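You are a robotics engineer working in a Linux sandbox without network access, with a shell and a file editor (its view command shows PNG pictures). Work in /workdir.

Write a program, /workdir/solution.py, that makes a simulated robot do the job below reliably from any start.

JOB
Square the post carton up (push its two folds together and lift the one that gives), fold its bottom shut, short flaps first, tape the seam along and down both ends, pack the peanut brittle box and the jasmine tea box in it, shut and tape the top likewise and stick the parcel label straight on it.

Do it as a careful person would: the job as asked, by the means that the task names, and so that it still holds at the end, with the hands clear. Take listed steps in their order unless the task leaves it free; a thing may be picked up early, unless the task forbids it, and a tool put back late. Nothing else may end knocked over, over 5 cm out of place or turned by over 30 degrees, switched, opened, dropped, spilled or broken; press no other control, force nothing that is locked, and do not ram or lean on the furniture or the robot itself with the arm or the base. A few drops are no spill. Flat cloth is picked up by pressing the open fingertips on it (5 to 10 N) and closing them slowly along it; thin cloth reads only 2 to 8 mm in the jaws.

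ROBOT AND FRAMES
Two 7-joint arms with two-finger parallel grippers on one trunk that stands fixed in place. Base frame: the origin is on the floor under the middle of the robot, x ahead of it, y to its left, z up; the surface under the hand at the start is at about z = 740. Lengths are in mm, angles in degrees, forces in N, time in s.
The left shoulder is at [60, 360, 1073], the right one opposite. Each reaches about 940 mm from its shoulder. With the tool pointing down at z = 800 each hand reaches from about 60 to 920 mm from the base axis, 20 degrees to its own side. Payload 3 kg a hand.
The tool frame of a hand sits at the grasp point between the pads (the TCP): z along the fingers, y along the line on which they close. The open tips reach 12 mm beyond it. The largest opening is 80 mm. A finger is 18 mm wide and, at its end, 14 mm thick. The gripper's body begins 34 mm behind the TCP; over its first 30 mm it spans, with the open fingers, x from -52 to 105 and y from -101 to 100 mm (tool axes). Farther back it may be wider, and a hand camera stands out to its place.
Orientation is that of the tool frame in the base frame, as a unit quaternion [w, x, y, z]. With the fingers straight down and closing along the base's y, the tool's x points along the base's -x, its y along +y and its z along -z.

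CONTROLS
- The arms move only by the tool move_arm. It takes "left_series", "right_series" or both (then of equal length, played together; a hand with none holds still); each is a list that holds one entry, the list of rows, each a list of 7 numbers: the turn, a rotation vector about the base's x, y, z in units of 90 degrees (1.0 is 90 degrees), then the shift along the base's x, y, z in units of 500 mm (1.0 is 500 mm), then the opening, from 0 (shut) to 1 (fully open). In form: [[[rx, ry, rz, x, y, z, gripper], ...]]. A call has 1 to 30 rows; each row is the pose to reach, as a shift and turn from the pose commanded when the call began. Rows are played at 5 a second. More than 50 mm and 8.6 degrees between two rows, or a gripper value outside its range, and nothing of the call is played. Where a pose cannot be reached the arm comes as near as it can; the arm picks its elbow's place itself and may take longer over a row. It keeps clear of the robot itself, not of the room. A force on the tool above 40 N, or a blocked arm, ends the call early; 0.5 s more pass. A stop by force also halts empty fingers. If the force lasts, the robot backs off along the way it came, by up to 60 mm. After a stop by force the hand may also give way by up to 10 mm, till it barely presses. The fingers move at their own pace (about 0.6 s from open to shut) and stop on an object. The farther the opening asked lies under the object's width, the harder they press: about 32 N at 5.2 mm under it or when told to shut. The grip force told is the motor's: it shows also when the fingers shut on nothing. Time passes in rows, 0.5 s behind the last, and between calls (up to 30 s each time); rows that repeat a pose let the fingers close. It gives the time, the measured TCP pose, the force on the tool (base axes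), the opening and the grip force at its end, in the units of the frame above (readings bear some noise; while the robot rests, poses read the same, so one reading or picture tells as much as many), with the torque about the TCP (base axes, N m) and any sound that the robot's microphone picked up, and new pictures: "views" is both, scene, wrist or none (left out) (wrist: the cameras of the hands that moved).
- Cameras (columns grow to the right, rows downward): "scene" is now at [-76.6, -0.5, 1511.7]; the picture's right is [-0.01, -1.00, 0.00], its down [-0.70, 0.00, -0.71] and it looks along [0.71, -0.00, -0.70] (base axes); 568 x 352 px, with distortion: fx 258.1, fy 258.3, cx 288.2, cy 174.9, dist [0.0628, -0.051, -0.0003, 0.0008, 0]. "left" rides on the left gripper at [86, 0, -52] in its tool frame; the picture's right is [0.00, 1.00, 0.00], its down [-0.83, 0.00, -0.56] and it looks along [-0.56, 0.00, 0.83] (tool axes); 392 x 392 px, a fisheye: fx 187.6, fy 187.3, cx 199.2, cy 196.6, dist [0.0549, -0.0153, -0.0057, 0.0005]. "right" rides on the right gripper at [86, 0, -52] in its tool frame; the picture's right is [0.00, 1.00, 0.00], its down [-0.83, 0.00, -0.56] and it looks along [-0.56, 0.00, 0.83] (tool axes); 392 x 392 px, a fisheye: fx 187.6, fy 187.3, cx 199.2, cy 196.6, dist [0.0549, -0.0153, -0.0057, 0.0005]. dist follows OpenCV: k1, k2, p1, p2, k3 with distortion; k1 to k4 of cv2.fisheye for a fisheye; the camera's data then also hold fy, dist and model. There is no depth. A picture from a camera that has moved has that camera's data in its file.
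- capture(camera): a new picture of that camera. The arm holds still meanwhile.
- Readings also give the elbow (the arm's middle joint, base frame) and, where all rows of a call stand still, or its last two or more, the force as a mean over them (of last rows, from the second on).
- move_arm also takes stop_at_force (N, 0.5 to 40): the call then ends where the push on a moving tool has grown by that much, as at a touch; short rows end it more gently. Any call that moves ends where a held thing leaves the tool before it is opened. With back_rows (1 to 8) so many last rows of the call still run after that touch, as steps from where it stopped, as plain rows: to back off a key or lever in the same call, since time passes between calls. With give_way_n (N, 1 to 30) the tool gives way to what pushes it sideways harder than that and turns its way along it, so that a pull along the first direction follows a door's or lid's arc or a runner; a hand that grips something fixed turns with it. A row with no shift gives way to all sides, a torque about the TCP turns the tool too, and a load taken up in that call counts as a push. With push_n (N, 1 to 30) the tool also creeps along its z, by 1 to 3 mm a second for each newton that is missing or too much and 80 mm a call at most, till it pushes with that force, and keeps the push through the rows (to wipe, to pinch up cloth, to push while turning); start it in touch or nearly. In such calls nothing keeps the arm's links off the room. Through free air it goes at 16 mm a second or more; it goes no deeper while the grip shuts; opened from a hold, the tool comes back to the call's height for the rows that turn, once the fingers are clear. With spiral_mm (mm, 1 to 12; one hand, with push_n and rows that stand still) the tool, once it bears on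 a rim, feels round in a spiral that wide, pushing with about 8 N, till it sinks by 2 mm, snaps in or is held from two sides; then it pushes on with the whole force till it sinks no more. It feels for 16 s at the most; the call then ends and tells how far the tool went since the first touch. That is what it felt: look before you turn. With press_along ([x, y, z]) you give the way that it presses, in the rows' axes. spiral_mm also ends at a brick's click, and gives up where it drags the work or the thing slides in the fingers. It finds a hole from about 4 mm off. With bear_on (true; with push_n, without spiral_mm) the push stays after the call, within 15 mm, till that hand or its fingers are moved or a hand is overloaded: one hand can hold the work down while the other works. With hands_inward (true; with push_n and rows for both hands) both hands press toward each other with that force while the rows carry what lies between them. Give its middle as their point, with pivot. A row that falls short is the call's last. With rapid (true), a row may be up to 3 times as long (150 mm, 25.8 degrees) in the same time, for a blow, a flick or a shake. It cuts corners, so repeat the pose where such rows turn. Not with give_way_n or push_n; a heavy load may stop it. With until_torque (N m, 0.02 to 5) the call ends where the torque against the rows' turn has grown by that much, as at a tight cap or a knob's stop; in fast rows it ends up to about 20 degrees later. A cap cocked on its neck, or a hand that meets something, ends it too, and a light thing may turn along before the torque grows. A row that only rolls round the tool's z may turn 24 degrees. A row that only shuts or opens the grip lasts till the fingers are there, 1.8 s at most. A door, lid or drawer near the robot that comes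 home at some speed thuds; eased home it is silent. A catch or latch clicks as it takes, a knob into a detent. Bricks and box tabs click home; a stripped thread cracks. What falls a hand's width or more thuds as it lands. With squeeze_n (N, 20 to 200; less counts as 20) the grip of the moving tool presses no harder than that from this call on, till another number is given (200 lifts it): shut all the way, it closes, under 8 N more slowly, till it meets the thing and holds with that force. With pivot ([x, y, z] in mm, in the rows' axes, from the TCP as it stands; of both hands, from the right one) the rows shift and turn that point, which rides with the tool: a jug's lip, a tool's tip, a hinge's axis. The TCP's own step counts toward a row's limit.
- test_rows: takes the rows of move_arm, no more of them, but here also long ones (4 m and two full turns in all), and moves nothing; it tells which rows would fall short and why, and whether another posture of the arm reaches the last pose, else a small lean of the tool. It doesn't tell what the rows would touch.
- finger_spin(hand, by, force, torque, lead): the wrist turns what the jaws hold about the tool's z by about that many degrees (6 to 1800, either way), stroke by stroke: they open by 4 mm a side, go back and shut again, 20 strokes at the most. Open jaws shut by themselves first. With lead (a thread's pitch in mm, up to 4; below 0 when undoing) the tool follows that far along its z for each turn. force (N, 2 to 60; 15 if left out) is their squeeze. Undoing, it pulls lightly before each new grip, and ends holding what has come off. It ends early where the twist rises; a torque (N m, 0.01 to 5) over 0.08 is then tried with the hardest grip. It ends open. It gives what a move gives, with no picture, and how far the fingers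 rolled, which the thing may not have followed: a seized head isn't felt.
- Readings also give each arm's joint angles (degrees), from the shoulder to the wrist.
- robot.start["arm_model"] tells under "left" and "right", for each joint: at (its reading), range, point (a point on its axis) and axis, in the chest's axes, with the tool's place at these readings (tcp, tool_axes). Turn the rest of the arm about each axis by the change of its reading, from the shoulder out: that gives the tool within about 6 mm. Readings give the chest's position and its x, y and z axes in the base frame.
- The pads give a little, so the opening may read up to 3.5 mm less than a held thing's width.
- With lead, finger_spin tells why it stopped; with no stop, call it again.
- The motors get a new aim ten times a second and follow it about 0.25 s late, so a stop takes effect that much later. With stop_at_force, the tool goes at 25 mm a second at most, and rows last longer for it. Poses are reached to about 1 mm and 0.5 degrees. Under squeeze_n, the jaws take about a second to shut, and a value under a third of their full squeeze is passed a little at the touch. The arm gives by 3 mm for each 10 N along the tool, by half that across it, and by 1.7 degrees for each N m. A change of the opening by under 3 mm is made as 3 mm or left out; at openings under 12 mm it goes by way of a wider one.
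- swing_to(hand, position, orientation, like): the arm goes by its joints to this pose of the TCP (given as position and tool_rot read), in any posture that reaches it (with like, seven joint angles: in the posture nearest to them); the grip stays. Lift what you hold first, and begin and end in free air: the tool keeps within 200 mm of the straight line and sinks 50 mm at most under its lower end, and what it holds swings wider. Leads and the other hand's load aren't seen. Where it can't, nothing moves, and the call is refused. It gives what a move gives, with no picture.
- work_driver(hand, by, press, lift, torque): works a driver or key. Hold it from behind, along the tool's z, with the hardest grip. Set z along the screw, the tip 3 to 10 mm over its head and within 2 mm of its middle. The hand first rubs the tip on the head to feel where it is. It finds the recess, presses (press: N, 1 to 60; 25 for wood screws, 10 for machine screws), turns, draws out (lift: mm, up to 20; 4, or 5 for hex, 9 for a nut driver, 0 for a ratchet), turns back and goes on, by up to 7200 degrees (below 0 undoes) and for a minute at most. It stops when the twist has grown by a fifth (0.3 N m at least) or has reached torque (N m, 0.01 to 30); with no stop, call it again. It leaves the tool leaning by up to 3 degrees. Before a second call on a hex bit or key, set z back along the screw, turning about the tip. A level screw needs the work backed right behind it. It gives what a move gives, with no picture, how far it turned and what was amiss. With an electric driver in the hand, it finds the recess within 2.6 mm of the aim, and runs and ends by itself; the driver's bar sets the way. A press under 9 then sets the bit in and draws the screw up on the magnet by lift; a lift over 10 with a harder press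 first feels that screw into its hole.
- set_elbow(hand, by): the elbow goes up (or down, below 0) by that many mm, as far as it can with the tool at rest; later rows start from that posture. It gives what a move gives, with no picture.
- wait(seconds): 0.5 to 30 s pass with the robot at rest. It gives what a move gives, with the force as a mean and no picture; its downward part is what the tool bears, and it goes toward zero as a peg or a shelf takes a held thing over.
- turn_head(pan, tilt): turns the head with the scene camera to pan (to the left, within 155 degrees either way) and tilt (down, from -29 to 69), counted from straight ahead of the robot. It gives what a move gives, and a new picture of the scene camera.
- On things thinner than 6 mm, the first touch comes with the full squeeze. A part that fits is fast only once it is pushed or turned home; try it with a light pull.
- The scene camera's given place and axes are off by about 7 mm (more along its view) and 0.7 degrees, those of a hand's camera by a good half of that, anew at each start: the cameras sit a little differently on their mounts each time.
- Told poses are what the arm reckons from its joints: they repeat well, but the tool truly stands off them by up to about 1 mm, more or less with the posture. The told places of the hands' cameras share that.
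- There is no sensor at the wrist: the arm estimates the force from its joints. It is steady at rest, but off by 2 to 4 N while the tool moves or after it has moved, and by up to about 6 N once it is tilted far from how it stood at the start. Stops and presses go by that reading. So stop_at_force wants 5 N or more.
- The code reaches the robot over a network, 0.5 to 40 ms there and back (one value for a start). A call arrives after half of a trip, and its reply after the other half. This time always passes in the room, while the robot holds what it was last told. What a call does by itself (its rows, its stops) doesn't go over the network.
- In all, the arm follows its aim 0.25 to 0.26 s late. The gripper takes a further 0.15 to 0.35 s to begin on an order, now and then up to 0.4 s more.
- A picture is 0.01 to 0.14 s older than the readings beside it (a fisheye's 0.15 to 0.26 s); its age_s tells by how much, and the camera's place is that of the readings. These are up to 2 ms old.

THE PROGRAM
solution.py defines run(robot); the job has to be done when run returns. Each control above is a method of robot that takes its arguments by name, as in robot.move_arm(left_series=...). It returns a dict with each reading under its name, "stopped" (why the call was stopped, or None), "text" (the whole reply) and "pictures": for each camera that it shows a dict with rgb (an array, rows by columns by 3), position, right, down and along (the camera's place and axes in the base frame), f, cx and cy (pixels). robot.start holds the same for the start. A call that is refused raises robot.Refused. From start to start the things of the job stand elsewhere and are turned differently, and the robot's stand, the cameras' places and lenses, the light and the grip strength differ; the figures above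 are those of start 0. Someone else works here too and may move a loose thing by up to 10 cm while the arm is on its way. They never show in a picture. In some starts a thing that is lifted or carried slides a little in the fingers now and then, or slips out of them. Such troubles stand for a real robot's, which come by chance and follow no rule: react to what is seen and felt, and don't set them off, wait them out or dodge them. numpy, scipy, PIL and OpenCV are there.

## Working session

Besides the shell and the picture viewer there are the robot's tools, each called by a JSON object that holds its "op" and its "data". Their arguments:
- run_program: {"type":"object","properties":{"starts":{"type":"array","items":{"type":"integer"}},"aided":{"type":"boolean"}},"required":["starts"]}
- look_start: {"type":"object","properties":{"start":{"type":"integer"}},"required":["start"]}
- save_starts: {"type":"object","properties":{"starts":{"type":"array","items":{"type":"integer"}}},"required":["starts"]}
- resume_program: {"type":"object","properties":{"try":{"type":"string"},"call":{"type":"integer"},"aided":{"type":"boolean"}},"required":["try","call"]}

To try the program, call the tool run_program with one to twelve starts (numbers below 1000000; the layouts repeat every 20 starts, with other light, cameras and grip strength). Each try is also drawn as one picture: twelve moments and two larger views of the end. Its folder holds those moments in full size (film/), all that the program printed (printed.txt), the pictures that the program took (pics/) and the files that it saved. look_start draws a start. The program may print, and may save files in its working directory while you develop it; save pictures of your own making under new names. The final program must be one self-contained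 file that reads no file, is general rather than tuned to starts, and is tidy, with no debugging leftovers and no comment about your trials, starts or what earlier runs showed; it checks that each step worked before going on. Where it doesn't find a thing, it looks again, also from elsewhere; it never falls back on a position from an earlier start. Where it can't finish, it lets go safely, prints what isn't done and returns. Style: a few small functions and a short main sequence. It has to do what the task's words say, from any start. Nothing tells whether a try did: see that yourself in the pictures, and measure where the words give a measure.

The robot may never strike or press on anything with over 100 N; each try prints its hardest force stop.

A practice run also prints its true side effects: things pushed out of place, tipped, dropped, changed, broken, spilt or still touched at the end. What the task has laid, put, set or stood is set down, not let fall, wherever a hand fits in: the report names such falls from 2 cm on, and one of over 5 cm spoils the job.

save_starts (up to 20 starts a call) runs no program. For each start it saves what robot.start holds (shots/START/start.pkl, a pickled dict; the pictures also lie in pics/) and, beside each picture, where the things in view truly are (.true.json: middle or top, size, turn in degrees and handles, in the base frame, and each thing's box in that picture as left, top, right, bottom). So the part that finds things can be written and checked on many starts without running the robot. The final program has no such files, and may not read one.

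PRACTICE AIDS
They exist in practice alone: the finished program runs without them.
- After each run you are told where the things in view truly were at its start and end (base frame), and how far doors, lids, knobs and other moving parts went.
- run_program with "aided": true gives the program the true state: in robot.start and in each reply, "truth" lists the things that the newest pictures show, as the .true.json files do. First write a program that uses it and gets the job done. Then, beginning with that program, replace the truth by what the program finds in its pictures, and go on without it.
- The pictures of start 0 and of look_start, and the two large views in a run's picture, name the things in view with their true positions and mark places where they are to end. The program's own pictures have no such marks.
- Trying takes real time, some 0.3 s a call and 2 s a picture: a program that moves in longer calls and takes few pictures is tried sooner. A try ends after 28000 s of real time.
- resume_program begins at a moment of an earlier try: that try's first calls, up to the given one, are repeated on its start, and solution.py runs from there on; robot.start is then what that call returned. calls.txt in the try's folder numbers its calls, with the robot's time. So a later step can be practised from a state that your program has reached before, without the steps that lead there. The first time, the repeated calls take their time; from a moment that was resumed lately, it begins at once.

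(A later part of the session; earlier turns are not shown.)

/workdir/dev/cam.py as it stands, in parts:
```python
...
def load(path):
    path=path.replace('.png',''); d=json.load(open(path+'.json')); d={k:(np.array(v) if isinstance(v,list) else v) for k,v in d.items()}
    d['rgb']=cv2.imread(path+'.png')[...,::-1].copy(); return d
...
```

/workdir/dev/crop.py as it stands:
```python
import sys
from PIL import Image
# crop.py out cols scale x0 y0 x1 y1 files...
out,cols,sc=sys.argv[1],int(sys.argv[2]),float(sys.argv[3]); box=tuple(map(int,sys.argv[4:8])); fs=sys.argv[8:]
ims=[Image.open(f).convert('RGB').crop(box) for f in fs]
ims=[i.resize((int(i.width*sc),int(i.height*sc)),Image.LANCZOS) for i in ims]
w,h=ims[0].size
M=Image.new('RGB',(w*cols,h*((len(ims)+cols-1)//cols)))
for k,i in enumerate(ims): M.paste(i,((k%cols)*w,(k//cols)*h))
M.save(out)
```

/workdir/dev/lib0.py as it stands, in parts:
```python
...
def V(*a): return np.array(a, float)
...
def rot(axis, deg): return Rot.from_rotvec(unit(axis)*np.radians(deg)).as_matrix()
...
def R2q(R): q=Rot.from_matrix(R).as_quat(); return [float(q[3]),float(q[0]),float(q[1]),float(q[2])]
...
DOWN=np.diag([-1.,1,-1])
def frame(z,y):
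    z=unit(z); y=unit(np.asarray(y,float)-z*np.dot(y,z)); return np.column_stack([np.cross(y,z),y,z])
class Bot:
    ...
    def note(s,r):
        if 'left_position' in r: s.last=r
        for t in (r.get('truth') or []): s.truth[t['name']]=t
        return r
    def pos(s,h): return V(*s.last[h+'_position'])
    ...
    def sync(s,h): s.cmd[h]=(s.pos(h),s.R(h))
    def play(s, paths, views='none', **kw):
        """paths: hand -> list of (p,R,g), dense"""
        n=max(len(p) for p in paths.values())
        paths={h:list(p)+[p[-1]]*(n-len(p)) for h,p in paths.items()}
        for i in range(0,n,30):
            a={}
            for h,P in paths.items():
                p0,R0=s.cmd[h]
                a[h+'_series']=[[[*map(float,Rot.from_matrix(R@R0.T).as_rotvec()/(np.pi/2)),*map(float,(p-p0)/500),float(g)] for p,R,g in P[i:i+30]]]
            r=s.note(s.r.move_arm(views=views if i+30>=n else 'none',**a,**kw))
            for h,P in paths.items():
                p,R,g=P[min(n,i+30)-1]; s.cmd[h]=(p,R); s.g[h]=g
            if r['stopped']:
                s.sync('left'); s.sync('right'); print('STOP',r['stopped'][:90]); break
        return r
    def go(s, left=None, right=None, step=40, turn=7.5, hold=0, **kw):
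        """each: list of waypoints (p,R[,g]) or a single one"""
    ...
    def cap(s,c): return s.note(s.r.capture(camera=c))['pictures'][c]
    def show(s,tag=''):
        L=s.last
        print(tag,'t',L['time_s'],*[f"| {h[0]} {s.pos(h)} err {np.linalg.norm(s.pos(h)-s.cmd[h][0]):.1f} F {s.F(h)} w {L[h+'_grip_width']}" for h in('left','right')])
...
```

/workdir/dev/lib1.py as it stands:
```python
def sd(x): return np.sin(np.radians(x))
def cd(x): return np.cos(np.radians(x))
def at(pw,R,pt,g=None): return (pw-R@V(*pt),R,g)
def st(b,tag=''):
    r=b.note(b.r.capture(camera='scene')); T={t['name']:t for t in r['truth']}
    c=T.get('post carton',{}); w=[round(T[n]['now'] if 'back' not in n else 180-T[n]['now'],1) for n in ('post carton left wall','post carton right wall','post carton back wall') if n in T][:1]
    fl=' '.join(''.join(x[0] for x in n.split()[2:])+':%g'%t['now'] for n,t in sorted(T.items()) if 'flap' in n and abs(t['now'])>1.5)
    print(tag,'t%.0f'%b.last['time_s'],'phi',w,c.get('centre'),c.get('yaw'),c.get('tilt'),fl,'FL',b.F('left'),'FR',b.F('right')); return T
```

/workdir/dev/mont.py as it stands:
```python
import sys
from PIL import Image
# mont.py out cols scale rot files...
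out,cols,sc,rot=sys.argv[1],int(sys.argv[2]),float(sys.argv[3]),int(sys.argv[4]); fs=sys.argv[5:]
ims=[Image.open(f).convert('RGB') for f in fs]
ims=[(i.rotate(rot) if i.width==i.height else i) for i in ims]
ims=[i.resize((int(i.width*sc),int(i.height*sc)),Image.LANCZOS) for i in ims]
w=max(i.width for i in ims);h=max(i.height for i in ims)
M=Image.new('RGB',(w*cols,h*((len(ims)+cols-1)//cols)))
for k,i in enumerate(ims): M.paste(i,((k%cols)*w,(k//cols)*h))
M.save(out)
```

{"op": "run_program", "data": {"starts": [19], "aided": true}}

```text
start 19: the program ran to its end; ended at 55 s after 38 calls; force stops 0; side effects: none; picture: runs/019_start19/film.png
truly, at the start (base frame, mm): post carton middle [642.0, -225.0, 742.0], turned -90.0 degrees; peanut brittle box middle [614.0, 32.0, 758.0], turned -96.0 degrees; post carton inside top [597.0, -225.0, 818.0], turned -90.0 degrees; jasmine tea box middle [525.0, 179.0, 760.0], turned 162.0 degrees; parcel label middle [717.0, 30.0, 815.0], turned -90.0 degrees; post carton back bottom flap middle [553.0, -375.0, 751.0], turned to 0.0 degrees (shut 90.0, open 0.0); label feeder middle [743.0, 30.0, 777.0], turned -90.0 degrees; post carton front bottom flap middle [553.0, -225.0, 742.0], turned to 0.0 degrees (shut 90.0, open 0.0); post carton left bottom flap middle [557.0, -190.0, 748.0], turned to 0.0 degrees (shut 90.0, open 0.0); post carton back wall middle [642.0, -375.0, 751.0], turned to 178.0 degrees (shut 90.0, open 0.0); post carton left wall middle [642.0, -190.0, 748.0], turned to 2.0 degrees (shut 90.0, open 0.0); post carton back top flap middle [731.0, -375.0, 751.0], turned to 0.0 degrees (shut 90.0, open 0.0); post carton front top flap middle [731.0, -225.0, 742.0],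 turned to 0.0 degrees (shut 90.0, open 0.0); post carton left top flap middle [727.0, -190.0, 748.0], turned to 0.0 degrees (shut 90.0, open 0.0); red tape gun middle [651.0, -636.0, 769.0], turned 10.0 degrees
truly, at the end (base frame, mm): post carton middle [636.0, -302.0, 742.0], turned -87.0 degrees; peanut brittle box middle [614.0, 32.0, 758.0], turned -96.0 degrees; post carton inside top [591.0, -304.0, 818.0], turned -87.0 degrees; jasmine tea box middle [525.0, 179.0, 760.0], turned 162.0 degrees; parcel label middle [717.0, 30.0, 815.0], turned -90.0 degrees; post carton back wall middle [636.0, -311.0, 895.0], turned to 93.6 degrees (shut 90.0, open 0.0); post carton right wall middle [642.0, -418.0, 818.0], turned to 86.4 degrees (shut 90.0, open 0.0); post carton right bottom flap middle [557.0, -422.0, 818.0], turned to -0.0 degrees (shut 90.0, open 0.0); post carton back bottom flap middle [548.0, -315.0, 895.0], turned to 0.0 degrees (shut 90.0, open 0.0); post carton right top flap middle [727.0, -414.0, 818.0], turned to 0.0 degrees (shut 90.0, open 0.0); post carton back top flap middle [725.0, -306.0, 895.0], turned to 0.0 degrees (shut 90.0, open 0.0); label feeder middle [743.0, 30.0, 777.0], turned -90.0 degrees; post carton left wall middle [631.0, -195.0, 819.0], turned to 86.4 degrees (shut 90.0, open 0.0); post carton left bottom flap middle [546.0, -199.0, 819.0], turned to 0.0 degrees (shut 90.0, open 0.0); post carton left top flap middle [715.0, -190.0, 819.0], turned to 0.0 degrees (shut 90.0, open 0.0); post carton front bottom flap middle [547.0, -306.0, 742.0], turned to 0.1 degrees (shut 90.0, open 0.0)
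truly, parts that move: post carton back bottom flap turns from 90 (shut) to 0 (open) degrees: 0 at the start, 0 to 0 on the way, 0 at the end; post carton front bottom flap turns from 90 (shut) to 0 (open) degrees: 0 at the start, 0 to 0.1 on the way, 0.1 at the end; post carton left bottom flap turns from 90 (shut) to 0 (open) degrees: 0 at the start, 0 to 0 on the way, 0 at the end; post carton back wall turns from 90 (shut) to 0 (open) degrees: 178 at the start, 46.4 to 178 on the way, 93.6 at the end; post carton left wall turns from 90 (shut) to 0 (open) degrees: 2 at the start, 2 to 133.6 on the way, 86.4 at the end; post carton back top flap turns from 90 (shut) to 0 (open) degrees: 0 at the start, 0 to 0 on the way, 0 at the end; post carton front top flap turns from 90 (shut) to 0 (open) degrees: 0 at the start, 0 to 0.1 on the way, 0.1 at the end; post carton left top flap turns from 90 (shut) to 0 (open) degrees: 0 at the start, 0 to 0 on the way, 0 at the end
press t6 phi [2.0] [642.0, -225.0, 743.0] -90.0 1  FL [-2.3  3.6  5.1] FR [-1.7 -1.6 10.2]
slid t8 phi [2.0] [630.0, -234.0, 743.0] -87.0 0  FL [1.1 2.3 4. ] FR [ 3.8  1.  11. ]
STOP stopped in row 8 (right hand): the force on the tool changed by as much as was asked; the 
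58 t20 phi [57.7] [635.0, -298.0, 744.0] -86.0 1  FL [-0.6  6.9 -3.7] FR [ 0.7 -6.9  3.2]
rest t24 phi [14.2] [632.0, -233.0, 742.0] -87.0 0  FL [ 1.4 -0.7 -2.9] FR [ 0.8 -1.2  0. ]
in t29 phi [14.6] [632.0, -232.0, 742.0] -87.0 0  FL [ 0.7  2.2 -3.1] FR [ 2.1 -3.7 -0.3]
55.0 t32 phi [56.3] [635.0, -293.0, 743.0] -87.0 1  FL [ 2.   4.5 -3. ] FR [ 1.3 -4.6  1.8]
78.0 t34 phi [79.6] [636.0, -308.0, 745.0] -87.0 2  FL [ 3.1  3.5 -6.5] FR [-1.  -6.2 13.1]
93.0 t35 phi [93.9] [637.0, -307.0, 742.0] -87.0 0  FL [-0.1 -0.5 -0.4] FR [ 1.6 -2.7  9.3]
133 t43 phi [133.5] [636.0, -302.0, 742.0] -87.0 0  FL [ 0.6 -0.2 -1.2] FR [ 0.2 -2.9  0.4]
92 t45 phi [91.1] [636.0, -301.0, 742.0] -87.0 0  FL [ 0.2  0.3 -0.9] FR [ 0.3 -1.8 -0.8]
133 t50 phi [133.6] [636.0, -302.0, 742.0] -87.0 0  FL [ 0.   0.9 -2.1] FR [-0.2 -0.2  1.2]
92 t52 phi [91.4] [636.0, -302.0, 742.0] -87.0 0  FL [ 0.6  0.9 -1.6] FR [ 0.1 -1.8  0.6]
rel t55 phi [86.4] [636.0, -302.0, 742.0] -87.0 0  FL [-0.1  0.9 -1.4] FR [ 0.3 -0.8  1. ]
```

```bash
cd /workdir/dev; cat > t4.py <<'EOF'
def swing(b,h,p,R,like=None):
    b.note(b.r.swing_to(hand=h,position=[float(x) for x in p],orientation=R2q(R),**({'like':like} if like else {}))); b.sync(h); b.cmd[h]=(p,R)
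def run(robot):
    b=Bot(robot); T=st(b,'0')
    f=V(548,-315,895); fw=rot(Z,3)@X; lt=np.cross(Z,fw)
    b.go(right=(V(520,-600,1100),DOWN,0))
    R=frame(rot(Z,-15)@fw,Z); p=f-fw*(37.5-10)
    b.go(left=(V(430,-100,1050),b.cmd['left'][1],.5))
    swing(b,'left',p-R[:,2]*60,R,[80,45,-10,105,-115,70,68]); print(b.last['left_joint angles']); st(b,'pre')
    b.go(left=(p,R,.5),step=15); b.cap('left')
    b.go(left=(p,R,0),hold=3); b.show('grip'); st(b,'grip')
    O=f+fw*(37.5+176); O[2]=740; d=p-O
    def pose(a,lift): 
        M=rot(lt,a); return O-fw*170*a/90+lt*40*a/90+M@d+Z*lift,M@R
    for a0,a1 in((0,30),(35,60),(65,90),(93,105)):
        b.go(left=[pose(a,np.interp(a,[0,15,70,105],[0,20,30,30])) for a in np.linspace(a0+3,a1,6)],hold=1); st(b,a1)
    print(b.last['left_joint angles']); b.show()
EOF
cat lib0.py lib1.py t4.py > ../solution.py
```

```text
(no output)
```

{"op": "resume_program", "data": {"try": "019_start19", "call": 38, "aided": true}}

```text
start 19: the program ran to its end; ended at 71 s after 17 calls; force stops 0; side effects: pc carton back bottom is still touched; picture: runs/020_start19/film.png
truly, at the start (base frame, mm): post carton middle [642.0, -225.0, 742.0], turned -90.0 degrees; peanut brittle box middle [614.0, 32.0, 758.0], turned -96.0 degrees; post carton inside top [597.0, -225.0, 818.0], turned -90.0 degrees; jasmine tea box middle [525.0, 179.0, 760.0], turned 162.0 degrees; parcel label middle [717.0, 30.0, 815.0], turned -90.0 degrees; post carton back bottom flap middle [553.0, -375.0, 751.0], turned to 0.0 degrees (shut 90.0, open 0.0); label feeder middle [743.0, 30.0, 777.0], turned -90.0 degrees; post carton front bottom flap middle [553.0, -225.0, 742.0], turned to 0.0 degrees (shut 90.0, open 0.0);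 post carton left bottom flap middle [557.0, -190.0, 748.0], turned to 0.0 degrees (shut 90.0, open 0.0); post carton back wall middle [642.0, -375.0, 751.0], turned to 178.0 degrees (shut 90.0, open 0.0); post carton left wall middle [642.0, -190.0, 748.0], turned to 2.0 degrees (shut 90.0, open 0.0); post carton back top flap middle [731.0, -375.0, 751.0], turned to 0.0 degrees (shut 90.0, open 0.0); post carton front top flap middle [731.0, -225.0, 742.0], turned to 0.0 degrees (shut 90.0, open 0.0); post carton left top flap middle [727.0, -190.0, 748.0], turned to 0.0 degrees (shut 90.0, open 0.0); red tape gun middle [651.0, -636.0, 769.0], turned 10.0 degrees
truly, at the end (base frame, mm): post carton middle [587.0, -286.0, 879.0], turned -86.0 degrees; peanut brittle box middle [614.0, 32.0, 758.0], turned -96.0 degrees; post carton inside top [636.0, -284.0, 954.0], turned -86.0 degrees; jasmine tea box middle [525.0, 179.0, 760.0], turned 162.0 degrees; parcel label middle [717.0, 30.0, 815.0], turned -90.0 degrees; post carton back bottom flap middle [685.0, -312.0, 1026.0], turned to -1.0 degrees (shut 90.0, open 0.0); post carton back wall middle [724.0, -307.0, 947.0], turned to 101.1 degrees (shut 90.0, open 0.0); post carton left bottom flap middle [611.0, -189.0, 992.0], turned to 0.0 degrees (shut 90.0, open 0.0); post carton front bottom flap middle [548.0, -290.0, 959.0], turned to 0.1 degrees (shut 90.0, open 0.0); post carton right bottom flap middle [624.0, -412.0, 986.0], turned to -0.0 degrees (shut 90.0, open 0.0); post carton left wall middle [649.0, -185.0, 916.0], turned to 78.9 degrees (shut 90.0, open 0.0); post carton right wall middle [663.0, -408.0, 910.0], turned to 78.9 degrees (shut 90.0, open 0.0); post carton back top flap middle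 [764.0, -303.0, 867.0], turned to 0.0 degrees (shut 90.0, open 0.0); post carton left top flap middle [687.0, -181.0, 840.0], turned to 0.0 degrees (shut 90.0, open 0.0); post carton right top flap middle [700.0, -404.0, 834.0], turned to 0.0 degrees (shut 90.0, open 0.0); post carton front top flap middle [627.0, -281.0, 800.0], turned to 0.2 degrees (shut 90.0, open 0.0)
truly, parts that move: post carton back bottom flap turns from 90 (shut) to 0 (open) degrees: 0 at the start, -1 to 1.1 on the way, -1 at the end; post carton front bottom flap turns from 90 (shut) to 0 (open) degrees: 0 at the start, 0 to 0.1 on the way, 0.1 at the end; post carton left bottom flap turns from 90 (shut) to 0 (open) degrees: 0 at the start, 0 to 0 on the way, 0 at the end; post carton back wall turns from 90 (shut) to 0 (open) degrees: 178 at the start, 46.4 to 178 on the way, 101.1 at the end; post carton left wall turns from 90 (shut) to 0 (open) degrees: 2 at the start, 2 to 133.6 on the way, 78.9 at the end; post carton back top flap turns from 90 (shut) to 0 (open) degrees: 0 at the start, 0 to 0 on the way, 0 at the end; post carton front top flap turns from 90 (shut) to 0 (open) degrees: 0 at the start, 0 to 0.2 on the way, 0.2 at the end; post carton left top flap turns from 90 (shut) to 0 (open) degrees: 0 at the start, 0 to 0 on the way, 0 at the end
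0 t55 phi [86.4] [636.0, -302.0, 742.0] -87.0 0  FL [-0.2  0.8 -1.3] FR [ 0.3 -0.8  1.1]
[68.4, 51.2, 1.9, 88.8, -116.9, 70.9, 54.3]
pre t62 phi [74.0] [635.0, -302.0, 742.0] -86.0 0  FL [ 2.5  2.6 -7.5] FR [ 2.3 -0.5  0.4]
grip t 65.0 | l [ 520.7 -316.1  894.9] err 0.4 F [ 3.6  2.6 -8.2] w 3.3 | r [ 520.6 -600.5 1100.4] err 0.9 F [ 2.3 -0.7  0.5] w 0.0
grip t65 phi [74.8] [631.0, -304.0, 745.0] -86.0 1  FL [ 3.6  2.6 -8.2] FR [ 2.3 -0.7  0.5]
30 t67 phi [77.9] [594.0, -300.0, 829.0] -86.0 31  FL [ 2.   0.9 -7.1] FR [ 2.4 -0.8  0.5]
60 t69 phi [78.7] [589.0, -291.0, 878.0] -86.0 59  FL [ 0.  -1.  -3.3] FR [ 2.  -0.8  0.2]
90 t70 phi [78.9] [589.0, -287.0, 880.0] -86.0 63  FL [ 0.3  0.6 -4.2] FR [ 2.  -1.6  0.1]
105 t71 phi [78.9] [587.0, -286.0, 879.0] -86.0 63  FL [-0.2  1.  -4.5] FR [ 2.3 -1.6  0.3]
[43.2, 67.1, 17.9, 25.5, -28.6, 61.5, -36.5]
 t 71.0 | l [ 671.2 -278.1 1051.5] err 136.5 F [-0.2  1.  -4.5] w 3.3 | r [ 520.5 -600.3 1100.2] err 0.6 F [ 2.3 -1.6  0.3] w 0.0
```

```bash
cd /workdir/dev; cat >> lib1.py <<'EOF'
def swing(b,h,p,R,like=None):
    b.note(b.r.swing_to(hand=h,position=[float(x) for x in p],orientation=R2q(R),**({'like':like} if like else {}))); b.sync(h); b.cmd[h]=(p,R)
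def J(b,h): return [int(x) for x in b.last[h+'_joint angles']]
EOF
cat ../runs/020_start19/calls.txt | sed -n 38,50p; cat > t4.py <<'EOF'
def run(robot):
    b=Bot(robot)
    fw=rot(Z,4)@X; lt=np.cross(Z,fw); p,R=b.cmd['left']
    W=V(590,-290,0); pe=W+Y*76+Z*981
    M=lambda a,y: rot(Z,y)@rot(lt,a)
    b.go(left=[(p+Z*40,R),(p+Z*150+lt*30,M(25,0)@R),(p+Z*210+lt*60,M(60,20)@R),(pe+Z*90,M(90,86)@R)]); st(b,'air'); print(J(b,'left')); b.show()
    b.go(left=(pe+Z*10,M(90,86)@R),step=20)
    b.go(left=(pe-Z*10,M(90,86)@R),step=3,stop_at_force=5); b.show(); st(b,'down')
    # look and fold the near short flap with the right hand
    R0=frame(-Z,X)
    s=W-X*111.5; s[2]=740+75+4+93
    b.go(right=[(s-X*30-Y*150+Z*200,R0,0),(s-X*30+Z*200,R0,0)]); b.show()
EOF
cat lib0.py lib1.py t4.py > ../solution.py
```

```text
38 54.9 s capture
39 54.9 s capture
40 56.9 s move_arm
41 58.7 s move_arm
42 62.0 s swing_to
43 62.0 s capture
44 63.3 s move_arm
45 63.3 s capture
46 65.0 s move_arm
47 65.0 s capture
48 67.0 s move_arm
49 67.0 s capture
50 69.1 s move_arm
```

```bash
cd /workdir/dev; cat > t4.py <<'EOF'
def run(robot):
    b=Bot(robot)
    fw=rot(Z,4)@X; lt=np.cross(Z,fw); p,R=b.cmd['left']
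    W=V(590,-270,0); pe=W+Y*76+Z*981
    M=lambda a,y: rot(Z,y)@rot(lt,a)
    b.go(left=[(p+Z*40,R),(p+Z*150+lt*30,M(25,0)@R),(p+Z*210+lt*60,M(60,20)@R),(pe+Z*90,M(90,86)@R)]); st(b,'air'); print(J(b,'left')); b.show()
    b.go(left=(pe+Z*10,M(90,86)@R),step=20)
    b.go(left=(pe-Z*10,M(90,86)@R),step=3,stop_at_force=5); b.show(); st(b,'down')
    p,R=b.cmd['left']
    b.go(left=(p,R,.4),hold=2); b.go(left=[(p+Z*60,R),(p+Z*100+Y*150-X*100,R)]); T=st(b,'free')
    for n,t in T.items():
        if 'carton' in n: print(n[12:],t.get('centre'),t.get('pivot'),t.get('axis'))
EOF
cat lib0.py lib1.py t4.py > ../solution.py
```

```text
(no output)
```

{"op": "resume_program", "data": {"try": "020_start19", "call": 47, "aided": true}}

```text
start 19: the program ran to its end; ended at 76 s after 8 calls; force stops 0; side effects: none; picture: runs/021_start19/film.png
truly, at the start (base frame, mm): post carton middle [642.0, -225.0, 742.0], turned -90.0 degrees; peanut brittle box middle [614.0, 32.0, 758.0], turned -96.0 degrees; post carton inside top [597.0, -225.0, 818.0], turned -90.0 degrees; jasmine tea box middle [525.0, 179.0, 760.0], turned 162.0 degrees; parcel label middle [717.0, 30.0, 815.0], turned -90.0 degrees; post carton back bottom flap middle [553.0, -375.0, 751.0], turned to 0.0 degrees (shut 90.0, open 0.0); label feeder middle [743.0, 30.0, 777.0], turned -90.0 degrees; post carton front bottom flap middle [553.0, -225.0, 742.0], turned to 0.0 degrees (shut 90.0, open 0.0); post carton left bottom flap middle [557.0, -190.0, 748.0], turned to 0.0 degrees (shut 90.0, open 0.0); post carton back wall middle [642.0, -375.0, 751.0], turned to 178.0 degrees (shut 90.0, open 0.0); post carton left wall middle [642.0, -190.0, 748.0], turned to 2.0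 degrees (shut 90.0, open 0.0); post carton back top flap middle [731.0, -375.0, 751.0], turned to 0.0 degrees (shut 90.0, open 0.0); post carton front top flap middle [731.0, -225.0, 742.0], turned to 0.0 degrees (shut 90.0, open 0.0); post carton left top flap middle [727.0, -190.0, 748.0], turned to 0.0 degrees (shut 90.0, open 0.0); red tape gun middle [651.0, -636.0, 769.0], turned 10.0 degrees
truly, at the end (base frame, mm): post carton middle [594.0, -345.0, 866.0], turned 0.0 degrees; peanut brittle box middle [614.0, 32.0, 758.0], turned -96.0 degrees; jasmine tea box middle [525.0, 179.0, 760.0], turned 162.0 degrees; parcel label middle [717.0, 30.0, 815.0], turned -90.0 degrees; post carton back bottom flap middle [624.0, -194.0, 955.0], turned to -0.1 degrees (shut 90.0, open 0.0); post carton left bottom flap middle [497.0, -269.0, 951.0], turned to 0.0 degrees (shut 90.0, open 0.0); post carton back wall middle [624.0, -194.0, 866.0], turned to 101.5 degrees (shut 90.0, open 0.0); post carton front bottom flap middle [594.0, -345.0, 955.0], turned to 0.1 degrees (shut 90.0, open 0.0); post carton left wall middle [497.0, -269.0, 866.0], turned to 78.5 degrees (shut 90.0, open 0.0); post carton right bottom flap middle [720.0, -270.0, 951.0], turned to -0.0 degrees (shut 90.0, open 0.0); post carton back top flap middle [624.0, -194.0, 778.0], turned to 0.0 degrees (shut 90.0, open 0.0); red tape gun middle [651.0, -636.0, 769.0], turned 10.0 degrees; post carton left top flap middle [497.0, -269.0, 782.0], turned to 0.0 degrees (shut 90.0, open 0.0); post carton right wall middle [720.0, -270.0, 866.0], turned to 78.5 degrees (shut 90.0, open 0.0); label feeder middle [743.0, 30.0, 777.0], turned -90.0 degrees; post carton front top flap middle [594.0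, -345.0, 778.0], turned to 0.3 degrees (shut 90.0, open 0.0)
truly, parts that move: post carton back bottom flap turns from 90 (shut) to 0 (open) degrees: 0 at the start, -2.1 to 1.1 on the way, -0.1 at the end; post carton front bottom flap turns from 90 (shut) to 0 (open) degrees: 0 at the start, 0 to 0.1 on the way, 0.1 at the end; post carton left bottom flap turns from 90 (shut) to 0 (open) degrees: 0 at the start, 0 to 0 on the way, 0 at the end; post carton back wall turns from 90 (shut) to 0 (open) degrees: 178 at the start, 93.6 to 178 on the way, 101.5 at the end; post carton left wall turns from 90 (shut) to 0 (open) degrees: 2 at the start, 2 to 86.4 on the way, 78.5 at the end; post carton back top flap turns from 90 (shut) to 0 (open) degrees: 0 at the start, 0 to 0 on the way, 0 at the end; post carton front top flap turns from 90 (shut) to 0 (open) degrees: 0 at the start, 0 to 0.3 on the way, 0.3 at the end; post carton left top flap turns from 90 (shut) to 0 (open) degrees: 0 at the start, 0 to 0 on the way, 0 at the end
air t70 phi [78.8] [595.0, -343.0, 950.0] 0.0 88 bbf:-1.8 FL [ 1.7 -1.2 -3.3] FR [ 3.  -1.   0.2]
[38, 36, 15, 70, -23, 65, 57]
 t 70.0 | l [ 590.4 -194.1 1070.9] err 0.4 F [ 1.7 -1.2 -3.3] w 3.3 | r [ 520.3 -600.5 1100.4] err 0.2 F [ 3.  -1.   0.2] w 0.0
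STOP stopped in row 5 (left hand): the force on the tool changed by as much as was asked; the c
 t 72.7 | l [ 589.9 -194.1  983.1] err 0.0 F [-1.6  0.8 -4. ] w 3.3 | r [ 520.3 -600.5 1100.4] err 0.0 F [ 3.3 -1.2  0.2] w 0.0
down t73 phi [78.6] [594.0, -345.0, 867.0] 0.0 90  FL [-1.6  0.8 -4. ] FR [ 3.3 -1.2  0.2]
free t76 phi [78.5] [594.0, -345.0, 866.0] 0.0 90  FL [ 0.1 -0.1 -4. ] FR [ 3.1 -1.4  0.2]
 [594.0, -345.0, 866.0] None None
inside None None None
back bottom flap [624.0, -194.0, 955.0] [624.0, -194.0, 917.0] [1.0, 0.0, 0.0]
left bottom flap [497.0, -269.0, 951.0] [497.0, -269.0, 913.0] [0.2, 0.98, 0.0]
back wall [624.0, -194.0, 866.0] [734.0, -196.0, 866.0] [0.0, 0.0, 1.0]
front bottom flap [594.0, -345.0, 955.0] [594.0, -345.0, 917.0] [-1.0, 0.0, 0.0]
left wall [497.0, -269.0, 866.0] [514.0, -196.0, 866.0] [0.0, 0.0, 1.0]
right bottom flap [720.0, -270.0, 951.0] [720.0, -270.0, 913.0] [-0.2, -0.98, 0.0]
back top flap [624.0, -194.0, 778.0] [624.0, -194.0, 816.0] [-1.0, 0.0, 0.0]
left top flap [497.0, -269.0, 782.0] [497.0, -269.0, 820.0] [-0.2, -0.98, 0.0]
right wall [720.0, -270.0, 866.0] [704.0, -343.0, 866.0] [0.0, 0.0, 1.0]
```

```bash
cd /workdir/dev; tail -2 ../runs/021_start19/calls.txt; cat > t5.py <<'EOF'
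def run(robot):
    b=Bot(robot); W=V(608.5,-269.5,0); ax=X
    RL=frame(-Z,X); RR=frame(-Z,X)
    def P(h,u,z):
        s=-1 if h=='left' else 1
        return at(W+ax*s*(111.5-u)+Z*(913+z),RL,(0,-s*54,12),1)
    def both(pts,**k): b.go(left=[P('left',*p) for p in pts],right=[P('right',*p) for p in pts],**k)
    both([(-25,170)]); print(J(b,'left'),J(b,'right'))
    both([(-20,55)],step=25); st(b,'0'); b.cap('left'); b.cap('right')
    for pts in([(0,55),(5,55)],[(10,54)],[(20,50)],[(33,36)],[(37,15)],[(37,2)]):
        both(pts,step=4,hold=2); st(b,pts[-1])
    both([(37,15),(33,36),(20,55),(0,70)],step=6,hold=2); st(b,'back')
    both([(20,50),(33,36),(37,15),(37,2),(38,-12)],step=6,hold=2); st(b,'-12')
    both([(38,-22)],step=4,hold=2); st(b,'-22')
    both([(37,15),(33,36),(20,55),(0,70)],step=6,hold=2); st(b,'back')
    b.note(robot.wait(seconds=10)); st(b,'w')
EOF
cat lib0.py lib1.py t5.py > ../solution.py
```

```text
54 76.2 s move_arm
55 76.2 s capture
```

{"op": "resume_program", "data": {"try": "021_start19", "call": 55, "aided": true}}

```text
start 19: the program ran to its end; ended at 117 s after 27 calls; force stops 2, the hardest at 46 N; side effects: pc carton left bottom is still touched; pc carton right bottom is still touched; picture: runs/022_start19/film.png
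truly, at the start (base frame, mm): post carton middle [642.0, -225.0, 742.0], turned -90.0 degrees; peanut brittle box middle [614.0, 32.0, 758.0], turned -96.0 degrees; post carton inside top [597.0, -225.0, 818.0], turned -90.0 degrees; jasmine tea box middle [525.0, 179.0, 760.0], turned 162.0 degrees; parcel label middle [717.0, 30.0, 815.0], turned -90.0 degrees; post carton back bottom flap middle [553.0, -375.0, 751.0], turned to 0.0 degrees (shut 90.0, open 0.0); label feeder middle [743.0, 30.0, 777.0], turned -90.0 degrees; post carton front bottom flap middle [553.0, -225.0, 742.0], turned to 0.0 degrees (shut 90.0, open 0.0); post carton left bottom flap middle [557.0, -190.0, 748.0], turned to 0.0 degrees (shut 90.0, open 0.0); post carton back wall middle [642.0, -375.0, 751.0], turned to 178.0 degrees (shut 90.0, open 0.0); post carton left wall middle [642.0, -190.0, 748.0], turned to 2.0 degrees (shut 90.0, open 0.0); post carton back top flap middle [731.0, -375.0, 751.0], turned to 0.0 degrees (shut 90.0, open 0.0); post carton front top flap middle [731.0, -225.0, 742.0], turned to 0.0 degrees (shut 90.0, open 0.0); post carton left top flap middle [727.0, -190.0, 748.0], turned to 0.0 degrees (shut 90.0, open 0.0); red tape gun middle [651.0, -636.0, 769.0], turned 10.0 degrees
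truly, at the end (base frame, mm): post carton middle [585.0, -348.0, 866.0], turned 22.0 degrees; peanut brittle box middle [614.0, 32.0, 758.0], turned -96.0 degrees; jasmine tea box middle [525.0, 179.0, 760.0], turned 162.0 degrees; parcel label middle [717.0, 30.0, 815.0], turned -90.0 degrees; post carton left bottom flap middle [526.0, -321.0, 939.0], turned to 46.4 degrees (shut 90.0, open 0.0); post carton right bottom flap middle [682.0, -227.0, 941.0], turned to 43.1 degrees (shut 90.0, open 0.0); post carton right wall middle [708.0, -234.0, 866.0], turned to 53.4 degrees (shut 90.0, open 0.0); post carton left wall middle [499.0, -314.0, 866.0], turned to 53.4 degrees (shut 90.0, open 0.0); post carton back bottom flap middle [615.0, -183.0, 950.0], turned to -29.1 degrees (shut 90.0, open 0.0); post carton front bottom flap middle [593.0, -367.0, 949.0], turned to -32.3 degrees (shut 90.0, open 0.0); post carton back wall middle [622.0, -200.0, 866.0], turned to 126.6 degrees (shut 90.0, open 0.0); post carton right top flap middle [708.0, -234.0, 781.0], turned to -0.2 degrees (shut 90.0, open 0.0); post carton left top flap middle [499.0, -314.0, 781.0], turned to 0.0 degrees (shut 90.0, open 0.0); post carton back top flap middle [623.0, -202.0, 778.0], turned to 3.3 degrees (shut 90.0, open 0.0); leaflet middle [991.0, -300.0, 873.0], turned -90.0 degrees; label feeder middle [743.0, 30.0, 777.0], turned -90.0 degrees
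truly, parts that move: post carton back bottom flap turns from 90 (shut) to 0 (open) degrees: 0 at the start, -29.6 to 1.1 on the way, -29.1 at the end; post carton front bottom flap turns from 90 (shut) to 0 (open) degrees: 0 at the start, -32.6 to 0.1 on the way, -32.3 at the end; post carton left bottom flap turns from 90 (shut) to 0 (open) degrees: 0 at the start, 0 to 49.1 on the way, 46.4 at the end; post carton back wall turns from 90 (shut) to 0 (open) degrees: 178 at the start, 101.2 to 178 on the way, 126.6 at the end; post carton left wall turns from 90 (shut) to 0 (open) degrees: 2 at the start, 2 to 78.8 on the way, 53.4 at the end; post carton back top flap turns from 90 (shut) to 0 (open) degrees: 0 at the start, -0.5 to 3.4 on the way, 3.3 at the end; post carton front top flap turns from 90 (shut) to 0 (open) degrees: 0 at the start, -0.8 to 0.6 on the way, -0.6 at the end; post carton left top flap turns from 90 (shut) to 0 (open) degrees: 0 at the start, 0 to 0 on the way, 0 at the end
[38, 30, 28, 76, -15, 74, -13] [-16, 36, 33, 67, -19, 81, 97]
0 t82 phi [78.4] [594.0, -345.0, 866.0] 0.0 90  FL [ 1.3 -0.8 -1.5] FR [ 1.  -1.8  6.8]
(5, 55) t84 phi [56.4] [557.0, -331.0, 866.0] -4.0 90 bbf:-2.2 lbf:6.6 rbf:7.8 FL [-4.   1.6 -1.8] FR [ 4.2 -1.8  0.1]
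(10, 54) t86 phi [51.1] [549.0, -326.0, 866.0] -5.0 90 bbf:-3.4 fbf:-3.6 lbf:8.7 rbf:8.5 FL [-5.7  1.7  0.7] FR [ 6.9 -2.   0.5]
(20, 50) t87 phi [48.0] [544.0, -321.0, 866.0] -7.0 90 bbf:-7.6 fbf:-8.5 lbf:14.8 rbf:13.7 FL [-9.6 -0.1  4.2] FR [12.1 -1.5  4.5]
(33, 36) t90 phi [47.2] [543.0, -319.0, 866.0] -8.0 90 bbf:-14.7 fbf:-17.6 lbf:26.3 rbf:22.7 FL [-12.3   4.3  10.7] FR [12.4 -3.6 11.4]
(37, 15) t92 phi [45.3] [543.0, -322.0, 866.0] -5.0 90 bbf:-25.2 fbf:-29.3 lbf:38.5 rbf:34.1 FL [-6.3  6.8 13. ] FR [ 6.6 -9.4 20.3]
(37, 2) t93 phi [37.9] [542.0, -323.0, 866.0] 1.0 90 bbf:-25 fbf:-24.6 lbf:30.3 rbf:30.7 FL [-6.9  6.3 16.1] FR [ 6.1 -9.4 21.4]
back t98 phi [59.9] [579.0, -345.0, 866.0] 14.0 90 bbf:-10.3 fbf:-12 lbf:17.4 rbf:14.6 FL [ 1.2  0.7 -1. ] FR [ 1.9 -1.1 -0.6]
STOP stopped in row 19 (right hand): the force on the tool passed its limit at 46 N (the readin
-12 t103 phi [59.0] [578.0, -347.0, 866.0] 14.0 90 bbf:-29.6 fbf:-30.8 lbf:49.1 rbf:47.9 FL [-6.6  1.4  5. ] FR [ 8.6 -3.   8.8]
STOP stopped in row 8 (right hand): the force on the tool passed its limit at 43 N (the reading
-22 t105 phi [55.2] [577.0, -350.0, 866.0] 16.0 90 bbf:-28.7 fbf:-31.7 lbf:47.1 rbf:43.9 FL [-8.3  1.8  4.9] FR [ 5.4 -3.3  9.5]
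back t106 phi [53.5] [585.0, -349.0, 866.0] 22.0 90 bbf:-29.6 btf:3.4 fbf:-32.6 lbf:46.9 rbf:43.7 FL [-1.1  6.8 12. ] FR [ 0.9 -8.9 13.3]
w t117 phi [53.4] [585.0, -348.0, 866.0] 22.0 90 bbf:-29.1 btf:3.3 fbf:-32.3 lbf:46.4 rbf:43.1 FL [-1.9  6.7 11.9] FR [ 2.7 -7.2 12.7]
```

```bash
cd /workdir; ls runs/022_start19/pics/*.png | tr '\n' ' '; python3 dev/crop.py pics/a.png 3 2 250 50 470 230 $(ls runs/022_start19/pics/*scene.png | tail -n 11 | head -6)
```

```text
runs/022_start19/pics/070_scene.png runs/022_start19/pics/074_scene.png runs/022_start19/pics/075_left.png runs/022_start19/pics/076_right.png runs/022_start19/pics/078_scene.png runs/022_start19/pics/080_scene.png runs/022_start19/pics/082_scene.png runs/022_start19/pics/084_scene.png runs/022_start19/pics/086_scene.png runs/022_start19/pics/088_scene.png runs/022_start19/pics/090_scene.png runs/022_start19/pics/092_scene.png runs/022_start19/pics/094_scene.png runs/022_start19/pics/096_scene.png runs/022_start19/pics/099_scene.png 
```

View /workdir/pics/a.png

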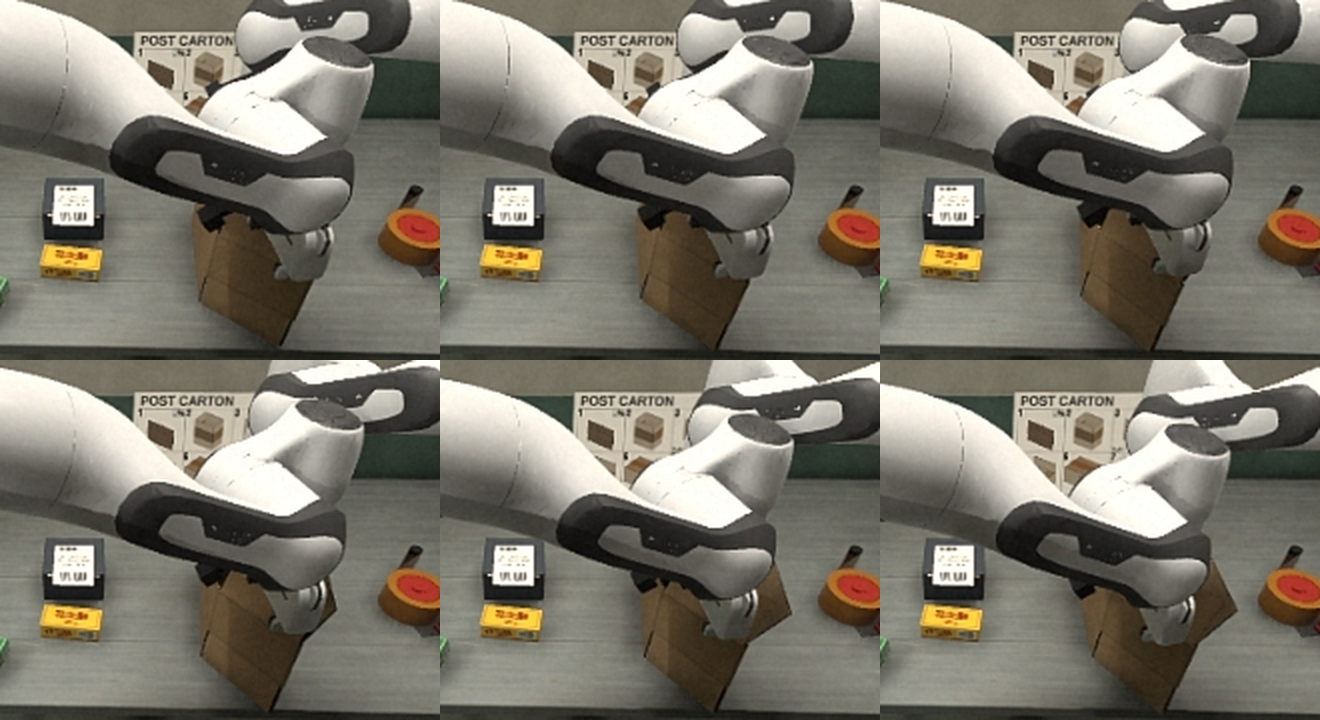

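```bash
cd /workdir; python3 dev/mont.py pics/a.png 2 1.5 180 runs/022_start19/pics/075_left.png runs/022_start19/pics/076_right.png
```

```text
(no output)
```

View /workdir/pics/a.png

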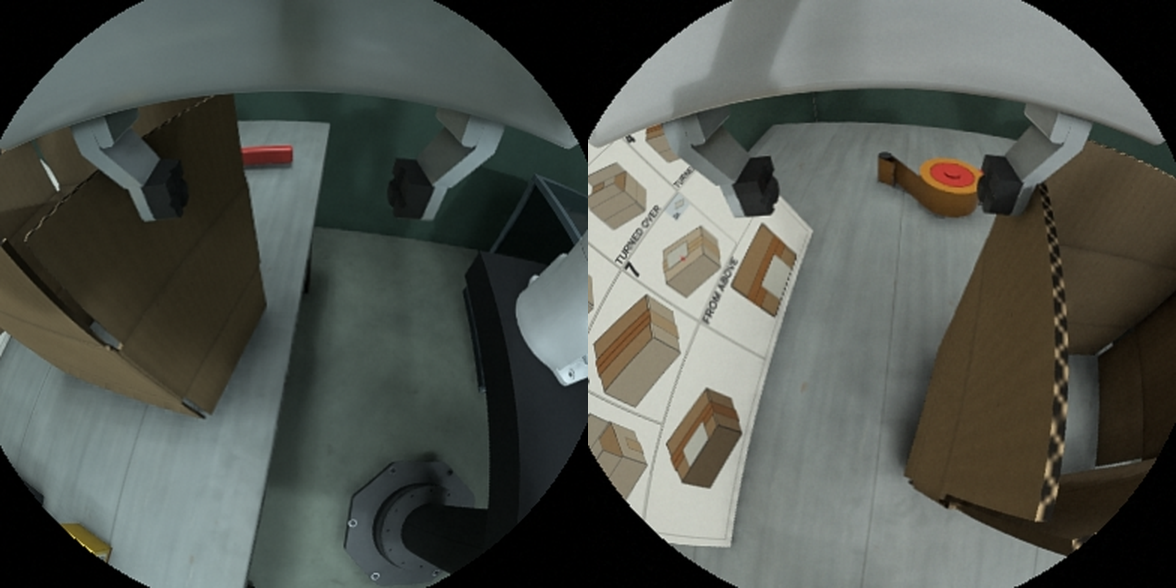

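```bash
cd /workdir/dev; sed -n 55,62p ../runs/022_start19/calls.txt; cat > t5.py <<'EOF'
def run(robot):
    b=Bot(robot); W=V(608.5,-269.5,0); ax=X
    RL=frame(-Z,X); RR=frame(-Z,X)
    def P(h,u,z):
        s=-1 if h=='left' else 1
        return at(W+ax*s*(111.5-u)+Z*(913+z),RL,(0,-s*54,12),1)
    def both(pts,**k): b.go(left=[P('left',*p) for p in pts],right=[P('right',*p) for p in pts],**k)
    for u in(-14,-10,-6,-3,0,3,6):
        both([(u,55)],step=2,hold=2); st(b,u); print('   ',b.pos('left'),b.pos('right'))
        if u in(-3,6): b.cap('left'); b.cap('right')
EOF
cat lib0.py lib1.py t5.py > ../solution.py
```

```text
55 76.2 s capture
56 80.5 s move_arm
57 82.0 s move_arm
58 82.0 s capture
59 82.0 s capture
60 82.0 s capture
61 84.3 s move_arm
62 84.3 s capture
```

{"op": "resume_program", "data": {"try": "022_start19", "call": 58, "aided": true}}

```text
start 19: the program ran to its end; ended at 96 s after 18 calls; force stops 0; side effects: pc carton left bottom is still touched; pc carton right bottom is still touched; picture: runs/023_start19/film.png
truly, at the start (base frame, mm): post carton middle [642.0, -225.0, 742.0], turned -90.0 degrees; peanut brittle box middle [614.0, 32.0, 758.0], turned -96.0 degrees; post carton inside top [597.0, -225.0, 818.0], turned -90.0 degrees; jasmine tea box middle [525.0, 179.0, 760.0], turned 162.0 degrees; parcel label middle [717.0, 30.0, 815.0], turned -90.0 degrees; post carton back bottom flap middle [553.0, -375.0, 751.0], turned to 0.0 degrees (shut 90.0, open 0.0); label feeder middle [743.0, 30.0, 777.0], turned -90.0 degrees; post carton front bottom flap middle [553.0, -225.0, 742.0], turned to 0.0 degrees (shut 90.0, open 0.0); post carton left bottom flap middle [557.0, -190.0, 748.0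], turned to 0.0 degrees (shut 90.0, open 0.0); post carton back wall middle [642.0, -375.0, 751.0], turned to 178.0 degrees (shut 90.0, open 0.0); post carton left wall middle [642.0, -190.0, 748.0], turned to 2.0 degrees (shut 90.0, open 0.0); post carton back top flap middle [731.0, -375.0, 751.0], turned to 0.0 degrees (shut 90.0, open 0.0); post carton front top flap middle [731.0, -225.0, 742.0], turned to 0.0 degrees (shut 90.0, open 0.0); post carton left top flap middle [727.0, -190.0, 748.0], turned to 0.0 degrees (shut 90.0, open 0.0); red tape gun middle [651.0, -636.0, 769.0], turned 10.0 degrees
truly, at the end (base frame, mm): post carton middle [596.0, -342.0, 866.0], turned 1.0 degrees; peanut brittle box middle [614.0, 32.0, 758.0], turned -96.0 degrees; post carton inside top [595.0, -265.0, 911.0], turned 1.0 degrees; parcel label middle [717.0, 30.0, 815.0], turned -90.0 degrees; post carton right bottom flap middle [713.0, -263.0, 951.0], turned to 10.1 degrees (shut 90.0, open 0.0); post carton left bottom flap middle [502.0, -269.0, 951.0], turned to 8.9 degrees (shut 90.0, open 0.0); post carton right wall middle [720.0, -264.0, 866.0], turned to 79.7 degrees (shut 90.0, open 0.0); post carton left wall middle [496.0, -268.0, 867.0], turned to 79.7 degrees (shut 90.0, open 0.0); post carton front bottom flap middle [597.0, -342.0, 955.0], turned to 0.1 degrees (shut 90.0, open 0.0); post carton back bottom flap middle [620.0, -190.0, 955.0], turned to -0.1 degrees (shut 90.0, open 0.0); post carton back wall middle [620.0, -190.0, 866.0], turned to 100.3 degrees (shut 90.0, open 0.0); post carton right top flap middle [720.0, -264.0, 782.0], turned to 0.0 degrees (shut 90.0, open 0.0); post carton left top flap middle [496.0, -268.0, 782.0], turned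 to 0.0 degrees (shut 90.0, open 0.0); post carton back top flap middle [620.0, -190.0, 778.0], turned to 0.9 degrees (shut 90.0, open 0.0); leaflet middle [991.0, -300.0, 873.0], turned -90.0 degrees; label feeder middle [743.0, 30.0, 777.0], turned -90.0 degrees
truly, parts that move: post carton back bottom flap turns from 90 (shut) to 0 (open) degrees: 0 at the start, -0.1 to 0 on the way, -0.1 at the end; post carton front bottom flap turns from 90 (shut) to 0 (open) degrees: 0 at the start, 0 to 0.1 on the way, 0.1 at the end; post carton left bottom flap turns from 90 (shut) to 0 (open) degrees: 0 at the start, 0 to 8.9 on the way, 8.9 at the end; post carton back wall turns from 90 (shut) to 0 (open) degrees: 178 at the start, 100.3 to 178 on the way, 100.3 at the end; post carton left wall turns from 90 (shut) to 0 (open) degrees: 2 at the start, 2 to 79.7 on the way, 79.7 at the end; post carton back top flap turns from 90 (shut) to 0 (open) degrees: 0 at the start, 0 to 1.3 on the way, 0.9 at the end; post carton front top flap turns from 90 (shut) to 0 (open) degrees: 0 at the start, -1.1 to 0.4 on the way, -1 at the end; post carton left top flap turns from 90 (shut) to 0 (open) degrees: 0 at the start, 0 to 0 on the way, 0 at the end
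-14 t87 phi [78.4] [595.0, -341.0, 866.0] 1.0 90  FL [ 1.1 -0.4  1. ] FR [ 0.4 -1.8  1.1]
    [ 429.5 -269.5  979.3] [ 787.6 -268.6  977.3]
-10 t88 phi [78.4] [595.0, -341.0, 866.0] 1.0 90  FL [ 0.8  0.9 -0.8] FR [-0.3 -1.2  1.1]
    [ 433.  -269.9  979.3] [ 783.7 -268.9  977.1]
-6 t90 phi [78.4] [594.0, -341.0, 866.0] 1.0 90 rbf:2.2 FL [-0.5  0.4 -0.5] FR [-0.5 -1.5  0.9]
    [ 436.6 -269.9  979.7] [ 780.2 -268.8  976.9]
-3 t91 phi [78.4] [594.0, -341.0, 866.0] 1.0 90 lbf:3.5 rbf:4.3 FL [-1.6  0.2 -0.8] FR [ 0.5 -1.7  2.4]
    [ 440.  -269.3  979.6] [ 776.9 -268.8  977. ]
0 t93 phi [78.9] [595.0, -342.0, 866.0] 1.0 90 lbf:5.5 rbf:6.2 FL [-2.6 -1.4 -0.4] FR [ 1.  -2.5  1.5]
    [ 442.8 -269.8  979.7] [ 773.9 -268.6  977.1]
3 t95 phi [79.1] [596.0, -342.0, 866.0] 1.0 90 lbf:7.4 rbf:7.8 FL [-2.8 -0.2 -1.4] FR [ 1.9 -2.4  3.4]
    [ 445.8 -269.3  979.5] [ 771.8 -268.8  977.1]
6 t96 phi [79.7] [596.0, -342.0, 866.0] 1.0 90 lbf:8.9 rbf:10.1 FL [-2.1 -1.3 -0.3] FR [ 3.2 -1.3  1.4]
    [ 448.3 -269.8  979.8] [ 768.3 -268.4  977. ]
```

```bash
cd /workdir; for f in 075_left 076_right; do python3 -c "
import json;d=json.load(open('runs/022_start19/pics/$f.json'));print({k:d[k] for k in('position','right','along','age_s') if k in d})"; done;  for f in runs/023_start19/pics/*{left,right}.json; do python3 -c "
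import json;d=json.load(open('$f'));print('$f'[-14:],{k:d[k] for k in('position','right','along') if k in d})"; done
```

```text
{'position': [414.0, -160.9, 1030.4], 'right': [0.9853, 0.1678, 0.0304], 'along': [0.1222, -0.5703, -0.8123], 'age_s': 0.24}
{'position': [762.4, -211.0, 1034.9], 'right': [0.9928, 0.1191, -0.0063], 'along': [0.0623, -0.5624, -0.8245], 'age_s': 0.202}
/084_left.json {'position': [439.7, -184.2, 1033.1], 'right': [1.0, 0.0004, 0.0036], 'along': [0.0033, -0.5609, -0.8279]}
/092_left.json {'position': [448.4, -184.4, 1033.6], 'right': [1.0, -0.0018, 0.0021], 'along': [0.0007, -0.5604, -0.8282]}
085_right.json {'position': [776.2, -183.4, 1028.3], 'right': [1.0, 0.0037, 0.0038], 'along': [0.0052, -0.5636, -0.8261]}
093_right.json {'position': [767.7, -183.2, 1028.5], 'right': [1.0, 0.0029, 0.0031], 'along': [0.0042, -0.5636, -0.826]}
```

```bash
cd /workdir/dev; python3 - <<'EOF'
s=open('lib0.py').read()
s=s.replace("""            if r['stopped']:
""","""            off=max(np.linalg.norm(s.pos(h)-s.cmd[h][0]) for h in paths)
            if off>12 and not r['stopped']: print('OFF %.0f'%off,r['text'][:260].replace(chr(10),' '),{k:v for k,v in r.items() if k not in s.r.start and k!='text'})
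            if r['stopped']:
""")
open('lib0.py','w').write(s)
EOF
cat > t5.py <<'EOF'
def run(robot):
    b=Bot(robot); W=V(608.5,-269.5,0); ax=X
    RL=frame(-Z,X); RR=frame(-Z,X)
    def P(h,u,z):
        s=-1 if h=='left' else 1
        return at(W+ax*s*(111.5-u)+Z*(913+z),RL,(0,-s*54,12),1)
    def both(pts,**k): b.go(left=[P('left',*p) for p in pts],right=[P('right',*p) for p in pts],**k)
    both([(-25,170)]); b.show(); print(b.last['text'][:500]); b.sync('left'); b.sync('right')
    both([(-25,170)]); b.show()
    both([(-20,55)],step=25); st(b,'0'); b.show()
    for pts in([(0,55),(10,54)],[(20,50)],[(33,36)],[(37,15)],[(37,2)]):
        both(pts,step=4,hold=2); st(b,pts[-1])
    both([(37,15),(33,36),(20,55),(0,70)],step=6,hold=2); st(b,'back')
    both([(20,50),(33,36),(37,15),(37,2),(38,-12)],step=6,hold=2); st(b,'-12')
    both([(38,-22)],step=4,hold=2); st(b,'-22')
    both([(37,15),(33,36),(20,55),(0,70)],step=6,hold=2); st(b,'back')
    b.note(robot.wait(seconds=10)); st(b,'w')
EOF
cat lib0.py lib1.py t5.py > ../solution.py
```

```text
(no output)
```

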